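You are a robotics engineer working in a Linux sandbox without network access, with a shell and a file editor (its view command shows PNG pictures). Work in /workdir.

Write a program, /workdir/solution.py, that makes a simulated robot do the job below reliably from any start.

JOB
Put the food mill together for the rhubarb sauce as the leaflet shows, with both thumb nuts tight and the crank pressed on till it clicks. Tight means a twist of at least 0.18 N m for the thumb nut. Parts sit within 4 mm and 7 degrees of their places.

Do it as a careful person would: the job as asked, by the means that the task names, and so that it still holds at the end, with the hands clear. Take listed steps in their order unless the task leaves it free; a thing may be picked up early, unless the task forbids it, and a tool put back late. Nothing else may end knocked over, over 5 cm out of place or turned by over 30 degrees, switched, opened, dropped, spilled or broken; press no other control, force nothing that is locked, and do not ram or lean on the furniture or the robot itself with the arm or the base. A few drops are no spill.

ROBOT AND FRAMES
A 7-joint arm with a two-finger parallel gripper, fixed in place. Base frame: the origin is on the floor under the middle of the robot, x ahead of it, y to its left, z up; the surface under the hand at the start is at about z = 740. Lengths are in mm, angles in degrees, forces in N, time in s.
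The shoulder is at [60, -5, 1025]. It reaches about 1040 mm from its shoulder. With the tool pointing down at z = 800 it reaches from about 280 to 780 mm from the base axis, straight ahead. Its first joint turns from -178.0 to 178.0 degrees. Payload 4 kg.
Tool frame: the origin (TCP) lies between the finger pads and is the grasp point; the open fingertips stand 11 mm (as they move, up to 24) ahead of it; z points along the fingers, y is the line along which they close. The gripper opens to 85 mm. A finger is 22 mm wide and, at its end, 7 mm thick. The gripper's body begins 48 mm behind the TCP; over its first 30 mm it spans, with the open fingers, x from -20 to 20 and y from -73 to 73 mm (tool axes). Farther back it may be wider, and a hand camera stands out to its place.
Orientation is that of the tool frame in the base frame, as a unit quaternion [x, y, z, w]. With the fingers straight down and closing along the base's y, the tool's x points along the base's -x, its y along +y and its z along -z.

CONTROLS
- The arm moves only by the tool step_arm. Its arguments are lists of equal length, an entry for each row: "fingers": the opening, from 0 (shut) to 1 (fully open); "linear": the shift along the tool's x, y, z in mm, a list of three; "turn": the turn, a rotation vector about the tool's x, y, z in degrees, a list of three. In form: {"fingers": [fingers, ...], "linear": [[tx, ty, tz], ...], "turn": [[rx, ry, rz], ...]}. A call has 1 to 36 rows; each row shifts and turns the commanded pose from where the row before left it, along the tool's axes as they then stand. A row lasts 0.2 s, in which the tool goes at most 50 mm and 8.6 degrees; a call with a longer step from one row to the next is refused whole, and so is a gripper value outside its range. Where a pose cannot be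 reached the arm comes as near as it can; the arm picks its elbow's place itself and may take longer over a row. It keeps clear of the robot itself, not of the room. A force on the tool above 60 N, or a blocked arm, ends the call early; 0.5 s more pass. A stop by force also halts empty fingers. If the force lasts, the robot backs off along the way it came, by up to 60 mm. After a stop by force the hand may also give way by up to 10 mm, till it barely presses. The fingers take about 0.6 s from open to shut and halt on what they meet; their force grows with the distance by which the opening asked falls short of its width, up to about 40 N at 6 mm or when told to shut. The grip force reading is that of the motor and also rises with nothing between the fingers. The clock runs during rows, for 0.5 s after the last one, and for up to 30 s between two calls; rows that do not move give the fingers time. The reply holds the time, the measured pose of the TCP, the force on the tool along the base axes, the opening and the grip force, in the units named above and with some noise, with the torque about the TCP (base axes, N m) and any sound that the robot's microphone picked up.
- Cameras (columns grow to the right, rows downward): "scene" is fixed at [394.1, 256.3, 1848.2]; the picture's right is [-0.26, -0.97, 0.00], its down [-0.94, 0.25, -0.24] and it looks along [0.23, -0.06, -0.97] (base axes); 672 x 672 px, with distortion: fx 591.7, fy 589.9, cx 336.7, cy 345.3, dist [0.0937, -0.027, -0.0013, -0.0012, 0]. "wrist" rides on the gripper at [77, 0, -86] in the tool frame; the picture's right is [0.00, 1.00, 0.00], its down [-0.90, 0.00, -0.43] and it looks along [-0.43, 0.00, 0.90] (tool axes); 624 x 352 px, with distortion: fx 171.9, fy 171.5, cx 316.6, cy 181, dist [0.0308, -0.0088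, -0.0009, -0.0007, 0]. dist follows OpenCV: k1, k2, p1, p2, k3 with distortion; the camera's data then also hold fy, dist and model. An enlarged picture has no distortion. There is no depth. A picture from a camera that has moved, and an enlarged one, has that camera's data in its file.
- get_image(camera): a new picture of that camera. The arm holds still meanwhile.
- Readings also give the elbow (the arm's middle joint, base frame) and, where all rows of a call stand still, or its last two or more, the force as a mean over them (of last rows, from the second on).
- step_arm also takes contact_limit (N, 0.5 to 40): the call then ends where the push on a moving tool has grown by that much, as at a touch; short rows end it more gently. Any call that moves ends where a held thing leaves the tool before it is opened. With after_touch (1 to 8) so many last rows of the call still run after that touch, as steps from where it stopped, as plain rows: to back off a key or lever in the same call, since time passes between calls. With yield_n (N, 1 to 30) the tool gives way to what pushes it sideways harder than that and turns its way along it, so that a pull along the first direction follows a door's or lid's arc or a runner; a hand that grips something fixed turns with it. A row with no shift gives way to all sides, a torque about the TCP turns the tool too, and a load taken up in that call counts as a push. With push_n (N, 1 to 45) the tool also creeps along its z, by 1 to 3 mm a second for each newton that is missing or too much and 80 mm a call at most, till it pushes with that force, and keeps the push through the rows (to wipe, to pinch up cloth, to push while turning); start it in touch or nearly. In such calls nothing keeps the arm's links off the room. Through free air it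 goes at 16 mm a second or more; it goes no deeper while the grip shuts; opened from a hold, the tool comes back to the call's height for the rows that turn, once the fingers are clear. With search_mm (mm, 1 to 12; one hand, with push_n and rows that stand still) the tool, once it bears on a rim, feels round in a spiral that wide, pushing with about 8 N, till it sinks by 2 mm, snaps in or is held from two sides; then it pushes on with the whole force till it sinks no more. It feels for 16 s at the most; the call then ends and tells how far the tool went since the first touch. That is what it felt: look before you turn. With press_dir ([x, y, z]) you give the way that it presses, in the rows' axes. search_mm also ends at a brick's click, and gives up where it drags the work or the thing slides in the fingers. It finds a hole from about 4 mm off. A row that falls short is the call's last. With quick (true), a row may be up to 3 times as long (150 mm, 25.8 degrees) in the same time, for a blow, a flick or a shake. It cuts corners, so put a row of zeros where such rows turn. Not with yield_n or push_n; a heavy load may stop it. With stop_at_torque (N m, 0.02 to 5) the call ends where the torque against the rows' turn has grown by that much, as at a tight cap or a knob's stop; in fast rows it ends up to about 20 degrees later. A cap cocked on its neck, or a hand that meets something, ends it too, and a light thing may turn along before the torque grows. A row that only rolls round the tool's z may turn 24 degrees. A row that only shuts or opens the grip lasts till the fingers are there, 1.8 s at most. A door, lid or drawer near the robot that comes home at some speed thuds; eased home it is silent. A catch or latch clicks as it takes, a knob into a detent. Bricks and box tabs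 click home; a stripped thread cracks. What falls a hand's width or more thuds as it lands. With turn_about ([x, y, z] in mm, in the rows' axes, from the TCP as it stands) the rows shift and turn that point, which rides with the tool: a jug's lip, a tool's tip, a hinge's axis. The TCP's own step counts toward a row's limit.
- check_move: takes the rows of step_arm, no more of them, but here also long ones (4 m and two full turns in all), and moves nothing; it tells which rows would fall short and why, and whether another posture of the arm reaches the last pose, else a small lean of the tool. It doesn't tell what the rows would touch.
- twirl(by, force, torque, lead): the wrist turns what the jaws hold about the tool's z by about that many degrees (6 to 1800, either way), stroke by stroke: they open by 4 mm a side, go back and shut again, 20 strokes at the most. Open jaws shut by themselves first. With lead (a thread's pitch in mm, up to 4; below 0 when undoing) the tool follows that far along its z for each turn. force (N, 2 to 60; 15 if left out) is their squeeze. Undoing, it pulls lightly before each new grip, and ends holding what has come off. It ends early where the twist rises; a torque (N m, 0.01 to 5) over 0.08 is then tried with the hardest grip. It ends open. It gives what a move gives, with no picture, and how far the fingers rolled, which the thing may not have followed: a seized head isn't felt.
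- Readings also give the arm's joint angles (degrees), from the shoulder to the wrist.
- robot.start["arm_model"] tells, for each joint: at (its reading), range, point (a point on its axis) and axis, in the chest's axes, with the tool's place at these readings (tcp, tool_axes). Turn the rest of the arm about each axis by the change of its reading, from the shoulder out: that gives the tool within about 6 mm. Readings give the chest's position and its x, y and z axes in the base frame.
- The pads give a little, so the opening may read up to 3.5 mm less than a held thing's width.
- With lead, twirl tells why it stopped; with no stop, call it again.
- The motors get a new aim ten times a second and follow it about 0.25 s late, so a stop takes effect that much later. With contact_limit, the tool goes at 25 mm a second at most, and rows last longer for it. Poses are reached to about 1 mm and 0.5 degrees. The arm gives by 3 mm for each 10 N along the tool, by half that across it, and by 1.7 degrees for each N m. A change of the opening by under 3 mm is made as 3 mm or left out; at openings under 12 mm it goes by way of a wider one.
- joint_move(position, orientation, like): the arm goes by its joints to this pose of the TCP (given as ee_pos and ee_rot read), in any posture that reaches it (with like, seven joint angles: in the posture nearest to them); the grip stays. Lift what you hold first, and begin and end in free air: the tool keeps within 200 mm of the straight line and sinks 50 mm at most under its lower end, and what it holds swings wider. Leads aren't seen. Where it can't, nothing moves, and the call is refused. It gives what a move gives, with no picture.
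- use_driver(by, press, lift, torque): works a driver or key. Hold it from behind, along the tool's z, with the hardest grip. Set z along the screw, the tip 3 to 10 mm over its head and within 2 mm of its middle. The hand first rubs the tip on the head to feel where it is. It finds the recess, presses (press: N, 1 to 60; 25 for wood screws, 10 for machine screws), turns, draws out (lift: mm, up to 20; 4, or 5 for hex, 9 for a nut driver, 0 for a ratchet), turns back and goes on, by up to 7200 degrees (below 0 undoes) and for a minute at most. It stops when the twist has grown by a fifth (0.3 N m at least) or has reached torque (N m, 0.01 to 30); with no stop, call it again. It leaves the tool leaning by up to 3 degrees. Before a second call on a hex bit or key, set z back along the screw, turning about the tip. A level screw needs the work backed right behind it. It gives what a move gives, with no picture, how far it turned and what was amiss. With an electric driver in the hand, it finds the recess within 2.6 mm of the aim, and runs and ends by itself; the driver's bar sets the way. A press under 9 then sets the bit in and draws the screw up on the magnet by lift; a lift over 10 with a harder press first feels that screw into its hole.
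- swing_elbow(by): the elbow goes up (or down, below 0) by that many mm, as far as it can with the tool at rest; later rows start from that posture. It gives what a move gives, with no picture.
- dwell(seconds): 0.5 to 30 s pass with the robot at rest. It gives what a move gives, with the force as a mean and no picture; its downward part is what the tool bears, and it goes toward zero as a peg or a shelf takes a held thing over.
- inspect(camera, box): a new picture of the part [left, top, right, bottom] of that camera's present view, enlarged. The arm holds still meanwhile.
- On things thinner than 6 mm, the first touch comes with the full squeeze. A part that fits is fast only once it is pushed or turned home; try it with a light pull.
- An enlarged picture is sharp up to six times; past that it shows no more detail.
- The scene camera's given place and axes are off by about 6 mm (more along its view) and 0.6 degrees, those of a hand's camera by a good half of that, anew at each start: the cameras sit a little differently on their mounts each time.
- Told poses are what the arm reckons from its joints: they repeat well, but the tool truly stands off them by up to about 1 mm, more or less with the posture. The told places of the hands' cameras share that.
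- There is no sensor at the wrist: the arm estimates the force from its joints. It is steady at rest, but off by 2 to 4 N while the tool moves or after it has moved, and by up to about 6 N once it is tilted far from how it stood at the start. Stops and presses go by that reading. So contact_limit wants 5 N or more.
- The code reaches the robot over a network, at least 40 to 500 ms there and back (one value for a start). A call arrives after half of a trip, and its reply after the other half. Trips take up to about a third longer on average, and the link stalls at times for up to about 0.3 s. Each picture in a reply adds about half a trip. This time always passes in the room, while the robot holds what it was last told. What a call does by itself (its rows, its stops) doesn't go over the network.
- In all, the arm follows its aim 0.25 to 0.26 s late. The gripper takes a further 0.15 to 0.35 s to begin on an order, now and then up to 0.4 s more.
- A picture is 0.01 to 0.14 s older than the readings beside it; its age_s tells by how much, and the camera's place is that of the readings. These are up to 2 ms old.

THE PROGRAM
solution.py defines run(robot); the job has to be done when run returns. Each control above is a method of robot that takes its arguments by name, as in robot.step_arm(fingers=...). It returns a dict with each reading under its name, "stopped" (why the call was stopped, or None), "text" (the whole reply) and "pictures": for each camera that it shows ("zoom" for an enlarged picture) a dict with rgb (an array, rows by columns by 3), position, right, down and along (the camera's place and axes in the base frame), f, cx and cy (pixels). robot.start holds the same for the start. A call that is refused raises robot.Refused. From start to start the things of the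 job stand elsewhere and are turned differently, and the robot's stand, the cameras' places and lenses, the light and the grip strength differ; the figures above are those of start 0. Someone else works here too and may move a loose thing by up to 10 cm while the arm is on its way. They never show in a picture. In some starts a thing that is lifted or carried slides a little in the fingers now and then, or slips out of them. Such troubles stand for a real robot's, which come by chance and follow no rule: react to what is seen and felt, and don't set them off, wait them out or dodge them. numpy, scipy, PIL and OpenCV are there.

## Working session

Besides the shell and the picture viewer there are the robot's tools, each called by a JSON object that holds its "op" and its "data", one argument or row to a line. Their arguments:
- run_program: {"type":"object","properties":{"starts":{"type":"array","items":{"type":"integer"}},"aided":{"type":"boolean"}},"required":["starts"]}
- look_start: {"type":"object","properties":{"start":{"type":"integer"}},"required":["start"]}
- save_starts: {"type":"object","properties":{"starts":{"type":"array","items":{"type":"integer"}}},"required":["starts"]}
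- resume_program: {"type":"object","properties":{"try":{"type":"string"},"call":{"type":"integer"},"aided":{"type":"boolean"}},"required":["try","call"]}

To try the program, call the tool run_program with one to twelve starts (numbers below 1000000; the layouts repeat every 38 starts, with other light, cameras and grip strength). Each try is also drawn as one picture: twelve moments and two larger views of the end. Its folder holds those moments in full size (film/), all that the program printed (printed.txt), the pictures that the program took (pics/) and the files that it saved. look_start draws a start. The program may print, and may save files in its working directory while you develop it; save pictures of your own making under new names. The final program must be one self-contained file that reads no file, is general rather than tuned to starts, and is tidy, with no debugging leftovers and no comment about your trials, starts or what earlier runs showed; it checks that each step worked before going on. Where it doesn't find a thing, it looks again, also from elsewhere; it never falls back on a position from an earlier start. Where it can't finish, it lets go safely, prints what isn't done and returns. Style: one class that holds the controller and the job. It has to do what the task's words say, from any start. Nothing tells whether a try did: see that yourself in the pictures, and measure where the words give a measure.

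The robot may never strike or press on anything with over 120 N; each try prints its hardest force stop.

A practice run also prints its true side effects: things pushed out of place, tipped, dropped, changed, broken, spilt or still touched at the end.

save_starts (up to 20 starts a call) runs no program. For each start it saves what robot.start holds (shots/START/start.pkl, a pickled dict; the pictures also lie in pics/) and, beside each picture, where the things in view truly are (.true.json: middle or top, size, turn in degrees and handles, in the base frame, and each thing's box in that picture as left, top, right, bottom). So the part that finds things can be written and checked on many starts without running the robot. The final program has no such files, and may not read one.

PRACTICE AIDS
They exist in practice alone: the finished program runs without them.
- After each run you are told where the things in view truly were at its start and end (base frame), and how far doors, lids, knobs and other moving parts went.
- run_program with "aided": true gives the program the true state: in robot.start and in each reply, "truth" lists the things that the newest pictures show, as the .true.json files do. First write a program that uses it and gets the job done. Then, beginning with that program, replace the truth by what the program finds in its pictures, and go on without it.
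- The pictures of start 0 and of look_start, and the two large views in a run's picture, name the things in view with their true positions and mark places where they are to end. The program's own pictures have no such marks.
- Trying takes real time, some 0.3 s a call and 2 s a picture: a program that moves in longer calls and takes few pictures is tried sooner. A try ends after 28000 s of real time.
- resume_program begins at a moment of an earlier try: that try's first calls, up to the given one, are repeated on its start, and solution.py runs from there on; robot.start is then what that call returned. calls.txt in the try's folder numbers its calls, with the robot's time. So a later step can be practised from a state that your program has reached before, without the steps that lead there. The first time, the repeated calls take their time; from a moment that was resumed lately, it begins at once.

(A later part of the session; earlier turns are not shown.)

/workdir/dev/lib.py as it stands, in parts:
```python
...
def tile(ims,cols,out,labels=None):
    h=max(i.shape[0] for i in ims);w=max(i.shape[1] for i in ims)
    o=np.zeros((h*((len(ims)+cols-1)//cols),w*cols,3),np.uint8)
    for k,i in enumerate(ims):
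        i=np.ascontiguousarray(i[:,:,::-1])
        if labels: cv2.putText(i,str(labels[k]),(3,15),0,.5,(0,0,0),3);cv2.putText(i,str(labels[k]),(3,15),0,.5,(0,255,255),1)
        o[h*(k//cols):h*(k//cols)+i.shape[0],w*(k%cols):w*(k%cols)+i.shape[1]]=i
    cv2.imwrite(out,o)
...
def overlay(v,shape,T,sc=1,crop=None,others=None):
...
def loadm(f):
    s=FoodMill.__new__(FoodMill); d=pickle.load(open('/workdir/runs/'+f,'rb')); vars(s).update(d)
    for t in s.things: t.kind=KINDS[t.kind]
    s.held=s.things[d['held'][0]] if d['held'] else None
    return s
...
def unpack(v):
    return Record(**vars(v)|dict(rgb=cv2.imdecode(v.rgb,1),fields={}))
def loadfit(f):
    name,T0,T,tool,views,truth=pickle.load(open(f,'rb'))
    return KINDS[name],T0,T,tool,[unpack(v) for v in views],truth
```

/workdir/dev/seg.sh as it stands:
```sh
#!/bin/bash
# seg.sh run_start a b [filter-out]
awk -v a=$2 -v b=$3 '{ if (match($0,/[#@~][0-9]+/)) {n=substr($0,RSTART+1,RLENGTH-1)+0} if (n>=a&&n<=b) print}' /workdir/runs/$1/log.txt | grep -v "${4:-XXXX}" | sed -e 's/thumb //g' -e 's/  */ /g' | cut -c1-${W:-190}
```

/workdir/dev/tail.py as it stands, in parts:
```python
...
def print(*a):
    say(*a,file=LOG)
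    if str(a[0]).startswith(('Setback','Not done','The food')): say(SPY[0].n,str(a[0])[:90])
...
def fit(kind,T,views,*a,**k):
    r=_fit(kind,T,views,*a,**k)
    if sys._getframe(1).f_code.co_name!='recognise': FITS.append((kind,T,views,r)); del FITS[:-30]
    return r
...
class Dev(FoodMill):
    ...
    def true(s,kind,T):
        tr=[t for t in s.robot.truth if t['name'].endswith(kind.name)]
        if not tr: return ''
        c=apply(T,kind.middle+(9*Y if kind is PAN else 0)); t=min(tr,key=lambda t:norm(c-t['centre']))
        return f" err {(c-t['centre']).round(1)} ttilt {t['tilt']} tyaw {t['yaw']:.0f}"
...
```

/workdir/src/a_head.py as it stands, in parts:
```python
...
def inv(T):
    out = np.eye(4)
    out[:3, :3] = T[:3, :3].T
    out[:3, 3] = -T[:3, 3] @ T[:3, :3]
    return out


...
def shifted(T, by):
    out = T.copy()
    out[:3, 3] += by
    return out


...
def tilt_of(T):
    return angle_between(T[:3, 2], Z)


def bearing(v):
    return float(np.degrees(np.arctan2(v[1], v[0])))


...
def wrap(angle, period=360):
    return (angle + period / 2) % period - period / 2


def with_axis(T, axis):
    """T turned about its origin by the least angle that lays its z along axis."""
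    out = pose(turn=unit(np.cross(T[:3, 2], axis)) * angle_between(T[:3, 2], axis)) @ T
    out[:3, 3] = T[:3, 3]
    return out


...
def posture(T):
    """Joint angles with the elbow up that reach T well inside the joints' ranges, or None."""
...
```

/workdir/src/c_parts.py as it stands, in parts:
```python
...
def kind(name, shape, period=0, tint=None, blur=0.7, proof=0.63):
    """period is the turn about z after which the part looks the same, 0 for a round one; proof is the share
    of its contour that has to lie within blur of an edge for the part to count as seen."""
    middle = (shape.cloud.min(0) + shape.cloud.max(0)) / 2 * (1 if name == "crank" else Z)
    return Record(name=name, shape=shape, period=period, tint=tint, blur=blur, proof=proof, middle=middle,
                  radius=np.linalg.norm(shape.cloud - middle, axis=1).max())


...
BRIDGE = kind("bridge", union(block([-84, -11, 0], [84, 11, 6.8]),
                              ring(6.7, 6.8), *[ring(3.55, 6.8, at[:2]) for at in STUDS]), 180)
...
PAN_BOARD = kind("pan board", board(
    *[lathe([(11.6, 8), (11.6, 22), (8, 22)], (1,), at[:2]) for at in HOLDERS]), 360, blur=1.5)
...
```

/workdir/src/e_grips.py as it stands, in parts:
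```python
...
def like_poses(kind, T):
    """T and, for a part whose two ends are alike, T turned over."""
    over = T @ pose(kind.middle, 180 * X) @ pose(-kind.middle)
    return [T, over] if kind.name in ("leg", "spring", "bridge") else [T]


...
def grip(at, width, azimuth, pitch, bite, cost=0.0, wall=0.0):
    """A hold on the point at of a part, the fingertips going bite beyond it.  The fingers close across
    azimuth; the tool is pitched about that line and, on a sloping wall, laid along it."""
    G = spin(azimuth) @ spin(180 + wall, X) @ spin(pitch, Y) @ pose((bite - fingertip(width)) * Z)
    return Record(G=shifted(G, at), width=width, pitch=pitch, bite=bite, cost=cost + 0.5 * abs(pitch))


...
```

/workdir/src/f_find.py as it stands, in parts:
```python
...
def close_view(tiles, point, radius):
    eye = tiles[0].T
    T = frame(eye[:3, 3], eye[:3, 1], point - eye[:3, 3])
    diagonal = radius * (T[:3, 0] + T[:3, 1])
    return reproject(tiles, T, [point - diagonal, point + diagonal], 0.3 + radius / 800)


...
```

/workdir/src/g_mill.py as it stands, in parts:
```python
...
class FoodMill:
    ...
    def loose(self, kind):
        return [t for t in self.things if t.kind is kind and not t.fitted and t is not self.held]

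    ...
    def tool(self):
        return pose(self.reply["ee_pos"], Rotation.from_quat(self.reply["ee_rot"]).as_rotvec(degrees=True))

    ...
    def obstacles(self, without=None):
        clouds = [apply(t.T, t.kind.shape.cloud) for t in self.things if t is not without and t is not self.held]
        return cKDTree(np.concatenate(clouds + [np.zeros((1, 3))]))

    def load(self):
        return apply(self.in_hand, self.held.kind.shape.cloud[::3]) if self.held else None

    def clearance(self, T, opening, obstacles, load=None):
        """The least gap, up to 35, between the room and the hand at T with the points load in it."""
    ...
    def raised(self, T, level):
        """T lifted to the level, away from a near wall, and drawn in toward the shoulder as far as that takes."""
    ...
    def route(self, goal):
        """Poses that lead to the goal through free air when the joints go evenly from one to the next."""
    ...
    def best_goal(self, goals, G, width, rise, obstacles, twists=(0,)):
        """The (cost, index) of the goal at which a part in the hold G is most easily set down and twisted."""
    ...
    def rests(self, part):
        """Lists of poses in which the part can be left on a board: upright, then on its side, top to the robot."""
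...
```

```bash
cd /workdir && dev/seg.sh 017_start40 660 696 | tail -9; cat > /tmp/t2.py <<'E'
exec(open('/workdir/dev/lib.py').read())
for f in ('017_start40/state_696.pkl','017_start40/state_743.pkl'):
    s=loadm(f); part=s.held
    for goals in s.rests(part):
        index = s.best_goal(goals, part.grip.G, part.grip.width, 40, s.obstacles())[1]
        if index is not None: break
    goal=shifted(goals[index], 35 * Z) @ inv(s.in_hand)
    print(s.tool[:3,3],goal[:3,3],posture(goal),180-tilt_of(goal),s.wall,s.clearance(goal,s.opening,s.obstacles(),s.load()))
    for h in (0,10,20,35,40): print(h,posture(shifted(goals[index], h * Z) @ part.grip.G))
    for level in range(840,1200,50): P=s.raised(goal,level); print(level,P[:3,3],posture(P))
    try: print([T[:3,3] for T in s.route(goal)])
    except Exception as e: print(e)
E
python /tmp/t2.py
```

```text
 #692 take t1185 p[813.1,262.7,770.1] F[2.1,0.1,0.6] w37.3 g0.1 q[20,78,-1,21,4,67,-8] cont=9
 #693 set_fingers t1187 p[813.8,262.2,770.6] F[2.8,0.0,0.0] w23.5 g38.4 q[20,78,-1,20,4,68,-8]
@693 pre nut share 0.82 at [816. 262.5 752. ] tilt 85.6 yaw -76.6 moved [0.8 0. ] err [ 0. 0.5 -0. ] ttilt 90 tyaw 103
 #694 rise t1188 p[814.3,262.1,803.0] F[2.0,0.8,-0.9] w23.5 g38.7 q[20,76,-1,18,4,72,-7]
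@695 hold nut share 0.86 at [817. 262.5 785. ] tilt 85.6 yaw -76.4 moved [0.1 0.2] err [ 0. -0.5 -1. ] ttilt 90 tyaw 103
 in hand vs plan [ 0.66 0.03 -0.23 -0.14 -0.01 -0.55] pitch 100 bite 5 lean 14
Setback: no free way for the hand
 #696 rise t1190 p[806.4,259.7,834.6] F[2.5,-0.6,0.9] w23.5 g39.0 q[20,72,-2,21,4,72,-7]
== begin 10 nut call 696 rt 1666 cpu 198
[806.4 259.7 834.6] [650.65 -97.8  813.75] [-14.22  54.13   0.    64.99 -10.35  64.83 114.14] 10.013485167989927 -416.4313088840715 35
0 [-14.19  56.69   0.    66.52 -10.79  60.66 115.53]
10 [-14.19  55.89   0.    66.22 -10.68  61.75 115.3 ]
20 [-14.19  55.11  -0.    65.87 -10.57  62.86 115.06]
35 [-14.19  53.98   0.    65.25 -10.42  64.57 114.71]
40 [-14.19  53.62  -0.    65.02 -10.36  65.15 114.59]
840 [650.65 -97.8  840.  ] [-14.22  52.3   -0.    63.64 -10.1   67.95 113.53]
890 [650.65 -97.8  890.  ] [-14.22  49.32  -0.    60.09  -9.72  74.39 112.34]
940 [650.65 -97.8  940.  ] [-14.22  47.13  -0.    55.09  -9.46  81.48 111.12]
990 [650.65 -97.8  990.  ] [-14.22  45.89   0.    48.33  -9.36  89.37 109.8 ]
1040 [ 650.65  -97.8  1040.  ] [-14.22  45.95  -0.    39.08  -9.46  98.44 108.3 ]
1090 [ 650.65  -97.8  1090.  ] [-14.22  48.36   0.    24.97  -9.96 109.97 106.27]
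1140 [ 604.12  -86.01 1140.  ] [-14.22  39.58  -0.    32.75 -10.03 110.96 106.08]
1190 [ 534.33  -68.32 1190.  ] [-14.22  27.9    0.    43.96 -10.06 111.42 106.  ]
[array([768.82, 246.  , 990.  ]), array([650.65, -97.8 , 890.  ]), array([650.65, -97.8 , 813.75])]
[648.1 -79.4 838.4] [650.52 -81.31 808.12] [13.12 60.72  0.   69.72 47.02 70.35 52.13] 45.02448351614254 -416.4313088840715 24.722246278163603
0 [13.07 64.14 -0.   69.49 47.91 68.15 49.43]
10 [13.07 63.15  0.   69.62 47.66 68.73 50.11]
20 [13.07 62.17 -0.   69.71 47.4  69.33 50.82]
35 [13.07 60.74  0.   69.75 47.03 70.28 51.91]
40 [13.07 60.27  0.   69.74 46.9  70.61 52.28]
840 [650.52 -81.31 840.  ] [13.12 57.81 -0.   69.46 46.24 72.53 54.56]
890 [650.52 -81.31 890.  ] [13.12 53.67  0.   68.09 45.15 76.37 58.65]
940 [650.52 -81.31 940.  ] [13.12 50.12 -0.   65.53 44.27 80.72 63.04]
990 [650.52 -81.31 990.  ] [13.12 47.23 -0.   61.69 43.71 85.56 67.74]
1040 [ 650.52  -81.31 1040.  ] [13.12 45.15 -0.   56.42 43.55 90.89 72.82]
1090 [ 650.52  -81.31 1090.  ] [13.12 44.03 -0.   49.39 43.93 96.78 78.46]
1140 [ 650.52  -81.31 1140.  ] [ 13.12  44.24  -0.    39.86  45.1  103.43  85.09]
1190 [ 650.52  -81.31 1190.  ] [ 13.12  46.83   0.    25.42  47.82 111.61  94.1 ]
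no free way for the hand
```

```bash
cd /workdir && cat > /tmp/t2.py <<'E'
exec(open('/workdir/dev/lib.py').read())
for f in ('017_start40/state_743.pkl',):
    s=loadm(f); part=s.held
    for goals in s.rests(part):
        index = s.best_goal(goals, part.grip.G, part.grip.width, 40, s.obstacles())[1]
        if index is not None: break
    goal=shifted(goals[index], 35 * Z) @ inv(s.in_hand)
    ob,ld=s.obstacles(),s.load()
    for T in (s.tool,goal):
        print([round(s.clearance(s.raised(T,l),s.opening,ob,ld),1) for l in range(800,1200,10)])
    print([(t.kind.name,t.T[:3,3].round()) for t in s.things])
E
python /tmp/t2.py
```

```text
[35, 35, 35, 35, 35, 35, 35, 35, 35, 35, 35, 35, 35, 35, 35, 35, 35, 35, 35, 35, 35, 35, 35, 35, 35, 35, 35, 35, 35, 35, 35, 35, 35, 35, 35, 35, 35, 35, 35, 35]
[24.7, 24.7, 24.7, 25.9, 22.2, 18.2, 15.4, 18.4, 25.0, 32.0, 35, 35, 35, 35, 35, 35, 35, 35, 35, 35, 35, 35, 35, 35, 35, 35, 35, 35, 35, 35, 35, 35, 35, 35, 35, 35, 35, 35, 35, 35]
[('stand', array([694., 155., 737.])), ('bowl', array([694., 155., 749.])), ('leg', array([626., 174., 749.])), ('leg', array([711.,  87., 749.])), ('leg', array([744., 204., 749.])), ('pan', array([694., 154., 822.])), ('sieve disc', array([695., 153., 826.])), ('paddle', array([693., 152., 830.])), ('spring', array([696., 153., 856.])), ('bridge', array([695., 153., 879.])), ('thumb nut', array([622., 136., 888.])), ('leaflet', array([899., 136., 741.])), ('parts board', array([ 651., -116.,  740.])), ('pan board', array([660., 467., 740.])), ('crank', array([ 695., -215.,  756.])), ('thumb nut', array([ 650., -105.,  791.]))]
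```

```bash
cd /workdir && grep -n "truth new\|Setback\|heard\|stopped\|==" runs/017_start44/log.txt | cut -c1-170 | head -30; W=520 dev/seg.sh 017_start44 45 430 "#" | grep -v "truth\|in hand" | tail -22
```

```text
8:  ~26 truth new mill parts board [600.0, -170.0, 750.0] -90.0 0
9:  ~26 truth new food mill leaflet [945.0, 175.0, 873.0] -91.0 0
17:  ~41 truth new sieve disc [594.0, -126.0, 759.0] 163.0 0
21:Setback: the views of the sieve disc do not agree
58:== begin 0 bowl call 131 rt 475 cpu 89
77:  ~157 truth new mill leg [515.0, 211.0, 790.0] 94.0 0
78:  ~157 truth new mill leg [573.0, 219.0, 793.0] 109.0 19
79:  ~157 truth new mill leg [612.0, 237.0, 790.0] 105.0 0
80:  ~157 truth new mill pan [689.0, 348.0, 784.0] 110.0 0
81:  ~157 truth new mill pan board [596.0, 336.0, 751.0] -75.0 0
91:  ~166 truth new sauce bowl [584.0, 104.0, 775.0] 101.0 0
94:== begin 1 leg call 169 rt 523 cpu 93
130:  ~232 truth new mill leg [556.0, 168.0, 794.0] -148.0 0
133:== begin 2 leg call 235 rt 666 cpu 128
165:  ~274 truth new mill leg [541.0, 48.0, 794.0] -149.0 0
168:== begin 3 leg call 277 rt 728 cpu 132
204:Setback: the leg is nowhere to be seen
206:== begin 3 leg call 425 rt 968 cpu 219
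240:  ~561 truth new gift crate [745.0, 870.0, 760.0] -90.0 0
247:Setback: the leg is not where it seems to be
249:== begin 3 leg call 586 rt 1313 cpu 356
294:Setback: the leg is not where it seems to be
296:== begin 3 leg call 768 rt 1683 cpu 495
329:Setback: the leg is not where it seems to be
331:== begin 3 leg call 864 rt 1907 cpu 578
362:Setback: the leg is not where it seems to be
364:== begin 3 leg call 974 rt 2139 cpu 672
399:Setback: the leg is not where it seems to be
@235 measure leg share 0.96 at [556.2 167.3 794.1] tilt 0.1 yaw 24.6 moved [0.8 0.1] err [ 0.2 -0.7 0.1] ttilt 0 tyaw -148
== begin 2 leg call 235 rt 666 cpu 128
@241 measure stand share 0.85 at [582.9 103.4 754.3] tilt 0.0 yaw 22.9 moved [0.2 0. ] err [-0.1 -0.6 -0.7] ttilt 0 tyaw -97
@247 measure leg share 0.91 at [515.3 210.2 790. ] tilt 0.8 yaw -4.7 moved [0.5 0.9] err [ 0.3 -0.8 0. ] ttilt 0 tyaw 94
@253 pre leg share 0.89 at [515.2 210.6 790. ] tilt 0.0 yaw -94.7 moved [0.4 0. ] err [ 0.2 -0.4 0. ] ttilt 0 tyaw 94
@255 hold leg share 0.84 at [515. 210.6 821.9] tilt 0.3 yaw -94.6 moved [1.8 0.2] err [ 0. -0.4 -1.1] ttilt 0 tyaw 94
@265 mill stand share 0.76 at [583.2 103.1 754.3] tilt 0.0 yaw 22.6 moved [0.5 0.3] err [ 0.2 -0.9 -0.7] ttilt 0 tyaw -97
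@266 hold leg share 0.85 at [540.3 47.6 830.5] tilt 0.3 yaw 22.7 moved [0.7 0.2] err [ 0.3 -0.4 -0.5] ttilt 0 tyaw -149
@277 measure leg share 0.95 at [541.2 47.3 794.3] tilt 0.2 yaw 24.4 moved [0.8 0.2] err [ 0.2 -0.7 0.3] ttilt 0 tyaw -149
== begin 3 leg call 277 rt 728 cpu 132
@283 measure stand share 0.82 at [583. 103.2 754.2] tilt 0.0 yaw 22.9 moved [0.2 0. ] err [-0. -0.8 -0.8] ttilt 0 tyaw -97
@289 measure leg share 0.35 at [620.2 241.9 745.4] tilt 160.9 yaw -87.7 moved [ 9.4 19.7] err [ 50.2 21.9 -45.6] ttilt 12 tyaw 111
@312 survey stand 0.86 [583 103] t0; leaflet 0.84 [850 174] t0; board 0.87 [ 600 -170] t0; board 0.63 [597 336] t0; pan 0.78 [699 351] t0; disc 0.86 [ 594 -126] t0; bridge 0.84 [ 720 -170] t0; paddle 1.28 [ 543 -268] t0; leg 0.41 [ 745 -265] t95; crank 1.18 [ 604 -186] t85; spring 0.70 [ 464 -109] t3; nut 1.33 [ 458 -291] t11; nut 1.25 [ 619 -319] t17;
@321 measure leg share 0.35 at [ 747.1 -262. 746.5] tilt 90.2 yaw -0.1 moved [4.5 6.7] err [ 206.1 -310. -47.5] ttilt 0 tyaw -149
@344 survey stand 0.86 [583 103] t0; leaflet 0.84 [850 174] t0; board 0.89 [ 600 -170] t0; board 0.63 [597 336] t0; pan 0.78 [699 351] t0; disc 0.86 [ 594 -126] t0; bridge 0.84 [ 720 -170] t0; paddle 1.28 [ 543 -268] t0; crank 1.18 [ 604 -186] t83; spring 0.67 [ 465 -108] t3; nut 1.34 [ 458 -291] t11; nut 1.24 [ 619 -319] t17;
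@362 survey stand 0.86 [583 103] t0; leaflet 0.84 [850 174] t0; board 0.86 [ 600 -170] t0; board 0.63 [597 336] t0; pan 0.78 [699 352] t0; disc 0.87 [ 594 -126] t0; bridge 0.84 [ 720 -170] t0; paddle 1.28 [ 543 -268] t0; crank 1.19 [ 604 -186] t83; spring 0.71 [ 464 -108] t5; nut 1.33 [ 458 -291] t11; nut 1.23 [ 619 -319] t17;
@375 survey stand 0.86 [583 103] t0; leaflet 0.84 [850 174] t0; board 0.86 [ 600 -170] t0; board 0.63 [597 336] t0; pan 0.78 [699 352] t0; disc 0.87 [ 594 -126] t0; bridge 0.84 [ 720 -170] t0; paddle 1.28 [ 543 -268] t0; crank 1.19 [ 604 -186] t83; spring 0.71 [ 464 -108] t5; nut 1.33 [ 458 -291] t11; nut 1.23 [ 619 -319] t17;
@392 survey stand 0.86 [583 103] t0; leaflet 0.84 [850 174] t0; board 0.86 [ 600 -170] t0; board 0.63 [597 336] t0; pan 0.78 [699 352] t0; disc 0.87 [ 594 -126] t0; bridge 0.84 [ 720 -170] t0; paddle 1.28 [ 543 -268] t0; crank 1.19 [ 604 -186] t83; spring 0.71 [ 464 -108] t5; nut 1.33 [ 458 -291] t11; nut 1.23 [ 619 -319] t17;
@410 survey stand 0.86 [583 103] t0; leaflet 0.84 [850 174] t0; board 0.86 [ 600 -170] t0; board 0.63 [597 336] t0; pan 0.78 [699 352] t0; disc 0.87 [ 594 -126] t0; bridge 0.84 [ 720 -170] t0; paddle 1.28 [ 543 -268] t0; crank 1.19 [ 604 -186] t83; spring 0.71 [ 464 -108] t5; nut 1.33 [ 458 -291] t11; nut 1.23 [ 619 -319] t17;
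@424 survey stand 0.86 [583 103] t0; leaflet 0.84 [850 174] t0; board 0.86 [ 600 -170] t0; board 0.63 [597 336] t0; pan 0.78 [699 352] t0; disc 0.87 [ 594 -126] t0; bridge 0.84 [ 720 -170] t0; paddle 1.28 [ 543 -268] t0; crank 1.19 [ 604 -186] t83; spring 0.71 [ 464 -108] t5; nut 1.33 [ 458 -291] t11; nut 1.23 [ 619 -319] t17;
Setback: the leg is nowhere to be seen
== begin 3 leg call 425 rt 968 cpu 219
```

View /workdir/runs/017_start44/film.png

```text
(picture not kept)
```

```bash
cd /workdir && W=520 dev/seg.sh 017_start44 120 160
```

```text
@124 survey leaflet 0.84 [850 174] t0; board 0.87 [ 600 -170] t0; board 0.61 [583 369] t0; stand 0.86 [583 104] t0; pan 0.77 [687 380] t0; bowl 0.90 [437 407] t0; disc 0.86 [ 594 -126] t0; bridge 0.85 [ 720 -170] t0; paddle 1.28 [ 543 -268] t0; leg 0.58 [538 309] t90; leg 0.55 [590 313] t89; leg 0.54 [486 305] t91; crank 1.19 [ 604 -186] t85; spring 0.70 [ 464 -109] t3; nut 1.34 [ 458 -291] t11; nut 1.24 [ 619 -319] t17;
 #125 swing t261 p[313.9,316.5,995.0] F[0.3,0.1,0.1] w85.1 g0.0 q[48,16,-3,97,0,67,-21]
 #126 swing t264 p[509.7,74.3,917.2] F[2.5,0.7,3.2] w85.1 g0.0 q[10,27,1,96,-1,57,-42]
 #129 swing t267 p[526.2,159.7,917.2] F[1.8,-0.4,1.1] w85.1 g0.0 q[19,32,0,88,0,60,-7]
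@131 measure stand share 0.85 at [582.8 103.4 754.2] tilt 0.2 yaw 22.9 moved [1.2 0. ] err [-0.2 -0.6 -0.8] ttilt 0 tyaw -97
== begin 0 bowl call 131 rt 475 cpu 89
 #132 swing t270 p[525.7,158.5,917.5] F[1.7,-0.2,1.0] w85.1 g0.0 q[19,32,0,88,0,60,-7]
 #135 swing t273 p[508.8,74.2,918.1] F[0.5,0.8,1.0] w85.1 g0.1 q[10,27,1,96,0,57,-43]
@137 measure stand share 0.85 at [582.7 103.4 754.4] tilt 0.0 yaw 22.9 moved [0.1 0. ] err [-0.3 -0.6 -0.6] ttilt 0 tyaw -97
 #138 swing t277 p[393.6,351.0,906.3] F[1.3,1.0,2.5] w85.1 g0.0 q[46,31,0,91,0,58,-45]
 #141 swing t281 p[366.3,410.8,906.6] F[0.0,1.7,2.1] w85.1 g0.2 q[53,35,-1,85,0,61,-6]
@143 measure bowl share 0.96 at [436.8 407.7 769.9] tilt 0.1 yaw 2.2 moved [1.3 0. ] err [ 0.8 -0.3 -1.1] ttilt 0 tyaw 41
 #144 set_fingers t285 p[366.4,410.4,906.5] F[-0.2,1.7,2.0] w16.8 g0.1 q[53,35,-1,85,0,61,-6]
 #145 swing t287 p[485.0,370.6,839.8] F[0.0,0.2,1.5] w16.8 g0.1 q[34,48,-2,74,-12,63,23]
 #148 take t291 p[475.9,377.2,796.0] F[0.6,1.7,2.3] w16.8 g0.0 q[34,51,-2,76,-12,57,23] cont=9
 #149 set_fingers t292 p[475.7,377.4,796.5] F[0.0,1.4,3.6] w6.4 g29.4 q[34,51,-3,76,-12,57,23]
@149 pre bowl share 0.96 at [436.2 408. 770. ] tilt 0.0 yaw -37.8 moved [0.7 0. ] err [ 0.2 -0. -1. ] ttilt 0 tyaw 41
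 #150 rise t293 p[475.7,377.1,828.3] F[0.7,1.2,0.5] w6.4 g29.4 q[34,48,-2,75,-11,60,22]
@151 hold bowl share 0.81 at [436.1 407.6 800.2] tilt 1.0 yaw -37.7 moved [2.1 0.8] err [-0.9 -0.4 -1.8] ttilt 1 tyaw 40
 in hand vs plan [-0.03 0.9 1.25 -0.81 -0.2 0.05] pitch 0 bite 11 lean 12
 #152 swing t300 p[628.7,123.7,890.4] F[2.9,-0.3,-0.2] w6.4 g29.0 q[10,56,-10,48,9,90,96]
 #153 swing t302 p[629.4,123.0,890.6] F[1.3,-0.5,-0.9] w6.4 g29.8 q[13,55,0,48,2,89,100]
 #154 swing t303 p[629.5,122.8,832.1] F[0.7,-0.4,0.6] w6.4 g29.7 q[13,58,-1,53,2,82,99]
 #155 swing t304 p[629.6,122.8,831.6] F[0.9,-0.2,0.7] w6.4 g29.0 q[13,58,-1,53,2,82,99]
 ~157 truth new mill leg [515.0, 211.0, 790.0] 94.0 0
 ~157 truth new mill leg [573.0, 219.0, 793.0] 109.0 19
 ~157 truth new mill leg [612.0, 237.0, 790.0] 105.0 0
 ~157 truth new mill pan [689.0, 348.0, 784.0] 110.0 0
 ~157 truth new mill pan board [596.0, 336.0, 751.0] -75.0 0
@157 mill stand share 0.75 at [582.9 103.4 754.4] tilt 0.0 yaw 23.0 moved [0.2 0.1] err [-0.1 -0.6 -0.6] ttilt 0 tyaw -97
@158 hold bowl share 0.94 at [584.1 103.6 804.9] tilt 0.9 yaw 23.2 moved [1.2 0.7] err [ 0.1 -0.4 -1.1] ttilt 1 tyaw 101
 in hand vs plan [-0.01 1.61 0.13 -1.34 0.2 -0.19] pitch 0 bite 11 lean 13
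 #159 insert t306 p[628.6,122.7,824.6] F[1.6,1.5,1.0] w6.4 g29.5 q[13,59,0,53,3,81,99]
 #160 insert t308 p[628.5,123.1,807.3] F[1.7,1.1,1.7] w6.4 g29.0 q[13,60,0,54,3,79,99] cont=8
```

```bash
cd /workdir && python - <<'E'
exec(open('/workdir/dev/lib.py').read())
for f in glob.glob('shots/*/pics/*scene*.true.json')[:20]:
    for t in json.load(open(f)) if isinstance(json.load(open(f)),list) else json.load(open(f))['things']:
        if 'board' in t['name']: print(f.split('/')[1],t['name'],t.get('size'))
ims=[]
for r,st in (('017_start44','state_131.pkl'),('017_start47','state_77.pkl')):
    s=loadm(r+'/'+st); f=[x for x in sorted(glob.glob(f'runs/{r}/v/*_tiles.pkl')) if int(x[-14:-10])<int(st[6:-4])][-1]
    tiles=[unpack(v) for v in pickle.load(open(f,'rb'))]
    b=s.loose(PAN_BOARD)[0]; v=close_view(tiles,b.T[:3,3],200); ims.append(overlay(v,PAN_BOARD.shape,b.T,1.21))
tile(ims,2,'t.png')
E
```

```text
3 mill parts board [270.0, 310.0, 20.0]
8 mill parts board [270.0, 310.0, 20.0]
5 mill pan board [270.0, 310.0, 22.0]
17 mill pan board [270.0, 310.0, 22.0]
9 mill parts board [270.0, 310.0, 20.0]
2 mill parts board [270.0, 310.0, 20.0]
11 mill parts board [270.0, 310.0, 20.0]
13 mill parts board [270.0, 310.0, 20.0]
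6 mill parts board [270.0, 310.0, 20.0]
14 mill parts board [270.0, 310.0, 20.0]
19 mill parts board [270.0, 310.0, 20.0]
7 mill pan board [270.0, 310.0, 22.0]
0 mill parts board [270.0, 310.0, 20.0]
10 mill parts board [270.0, 310.0, 20.0]
18 mill parts board [270.0, 310.0, 20.0]
15 mill parts board [270.0, 310.0, 20.0]
12 mill parts board [270.0, 310.0, 20.0]
16 mill pan board [270.0, 310.0, 22.0]
4 mill pan board [270.0, 310.0, 22.0]
1 mill parts board [270.0, 310.0, 20.0]
```

View /workdir/t.png

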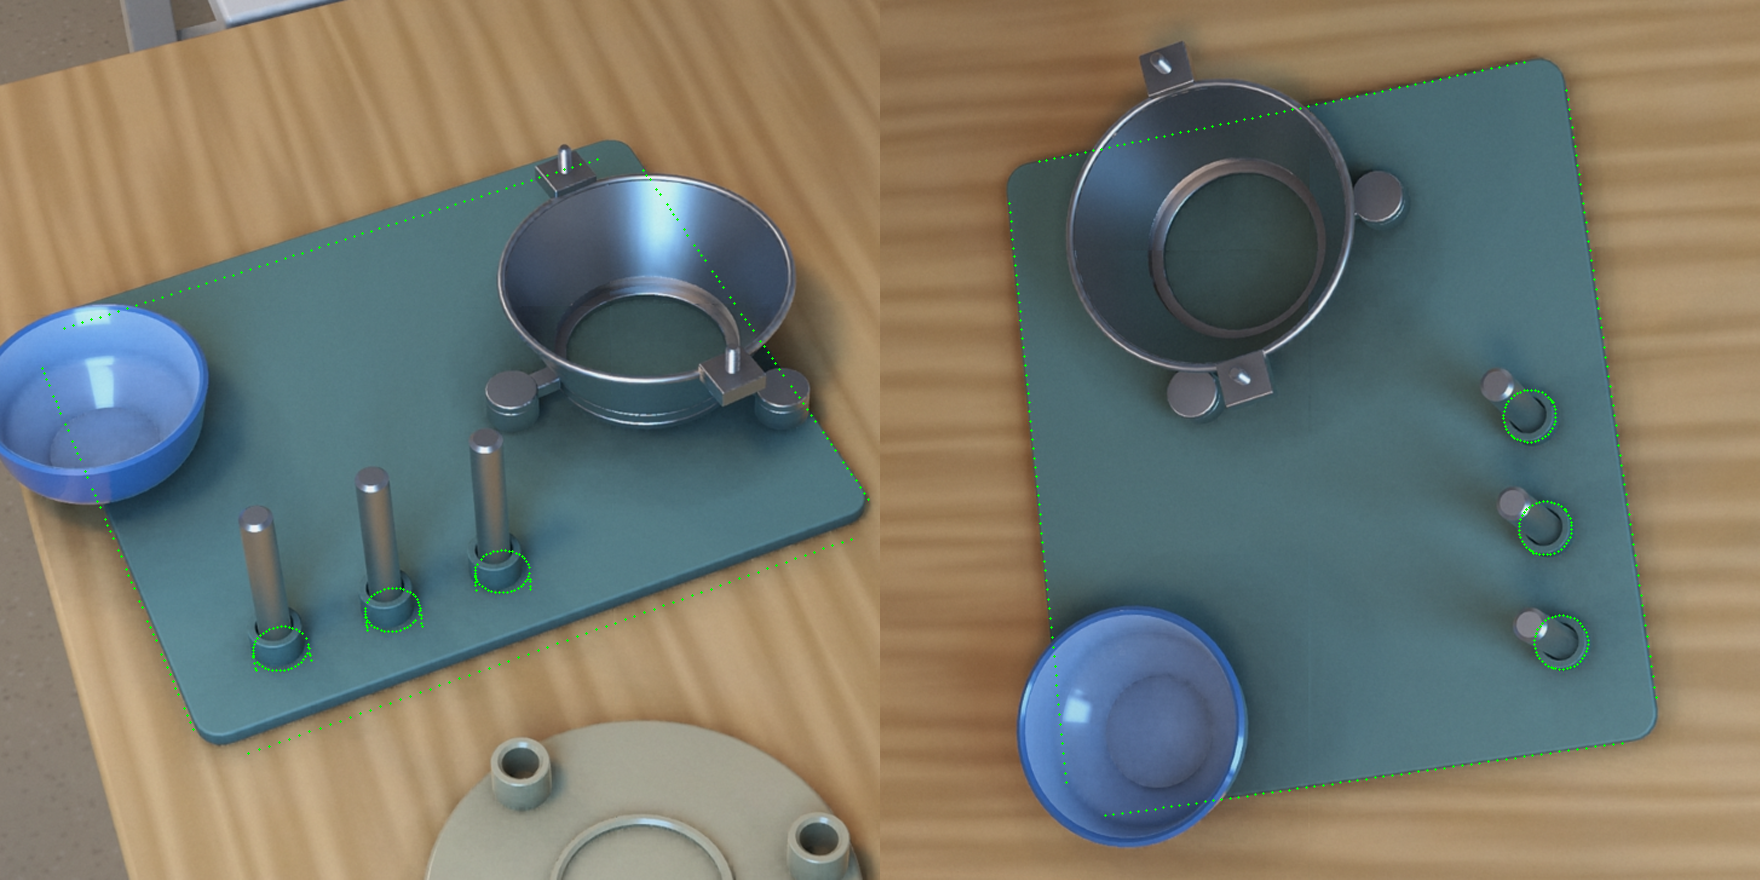

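```bash
cd /workdir && cat > /tmp/t3.py <<'E'
exec(open('/workdir/dev/lib.py').read())
import re
for r in sorted(glob.glob('runs/017_start*')):
    log=open(r+'/log.txt').read()
    st=re.findall(r'== begin (?:9|10) thumb nut call (\d+)',log)
    m=re.search(r'measure stand share \S+ at \[ *(\S+) +(\S+) +([\d.]+) *\].*err \[(.*?)\]',log)
    if not st: continue
    z0=float(m[3])-15; print(r,'stand err',m[4])
    for n in st[:2]:
        s=loadm(r[5:]+f'/state_{n}.pkl'); f=[x for x in sorted(glob.glob(r+'/v/*_measure_pan0.jpg')) if int(x.split('/')[-1][:4])>int(n)][0]
        f=[x for x in sorted(glob.glob(r+'/v/*_measure_bridge0.jpg'))][-1].replace('_bridge0.jpg','.pkl')
        kind,T0,T,tool,views,truth=loadfit(f); tb=[t for t in truth if 'bridge' in t['name']][0]
        P=with_axis(T,Z) if tilt_of(T)<90 else with_axis(like_poses(BRIDGE,T)[1],Z); zf=P[2,3]; P[2,3]=z0+142
        out=[]
        for d in ([0,0,0],[2,2,0],[-2,2,0],[0,-3,0]):
            b=Record(kind=BRIDGE,T=shifted(P,d),views=views,fitted=True); Q,sh=max((fit(BRIDGE,b.T,views,(10,10,.02,.02,.02,5),re_) for re_ in ((6, 5, 4, 3, 2, 1.2, 0.8), (2, 1.5, 1, 0.8))),key=lambda p:p[1])
            out.append(f"{(Q[:2,3]-tb['centre'][:2]).round(1)} {wrap(bearing(Q[:3,0])-tb['yaw'],180):.1f} s{sh:.2f}")
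        print('  free',(T[:2,3]-tb['centre'][:2]).round(1),f'dz {zf-P[2,3]:.1f}','pinned',*out); break
E
python /tmp/t3.py
```

```text
runs/017_start38 stand err 0.7 0.2 0.6
  free [1.  0.5] dz 0.2 pinned [1.1 0.6] -0.3 s0.81 [1.1 0.6] -0.3 s0.81 [1.1 0.6] -0.3 s0.81 [1.1 0.6] -0.3 s0.81
runs/017_start40 stand err  0.2  0.2 -0.3
  free [0.6 0.4] dz -0.3 pinned [0.6 0.4] -0.1 s0.84 [0.6 0.4] -0.1 s0.84 [0.6 0.4] -0.1 s0.84 [0.6 0.4] -0.1 s0.84
runs/017_start41 stand err -0.4 -0.8 -0.5
  free [-0.1 -1.3] dz -0.3 pinned [-0.1 -1.2] 0.3 s0.79 [-0.1 -1.2] 0.3 s0.79 [-0.1 -1.2] 0.3 s0.79 [-0.1 -1.2] 0.3 s0.79
runs/017_start43 stand err -0.   0.7 -0.2
  free [0.6 0.6] dz 0.2 pinned [0.3 0.6] -0.4 s0.82 [0.3 0.6] -0.4 s0.82 [0.3 0.6] -0.4 s0.82 [0.3 0.6] -0.4 s0.82
runs/017_start45 stand err  0.3 -0.5 -2.3
  free [ 0.6 -1. ] dz 0.4 pinned [ 0.4 -1.2] -0.0 s0.81 [ 0.4 -1.2] -0.0 s0.81 [ 0.4 -1.2] -0.1 s0.81 [ 0.4 -1.2] -0.0 s0.81
runs/017_start46 stand err -0.7  1.1 -0.9
  free [-0.2  1.4] dz -0.0 pinned [-0.2  1.6] -0.4 s0.85 [-0.2  1.6] -0.4 s0.85 [-0.2  1.6] -0.4 s0.85 [-0.2  1.6] -0.4 s0.85
runs/017_start47 stand err -0.6  0.9 -0.2
  free [0.1 0.4] dz 0.3 pinned [0.1 0.6] 0.2 s0.83 [0.1 0.5] 0.2 s0.83 [0.1 0.5] 0.2 s0.83 [0.1 0.5] 0.2 s0.83
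runs/017_start48 stand err  0.4 -0.2 -0.1
  free [-0.5  0.1] dz 0.7 pinned [-0.6  0.1] 0.1 s0.76 [-0.6  0.1] 0.1 s0.76 [-0.6  0.1] 0.1 s0.76 [-0.6  0.1] 0.1 s0.76
```

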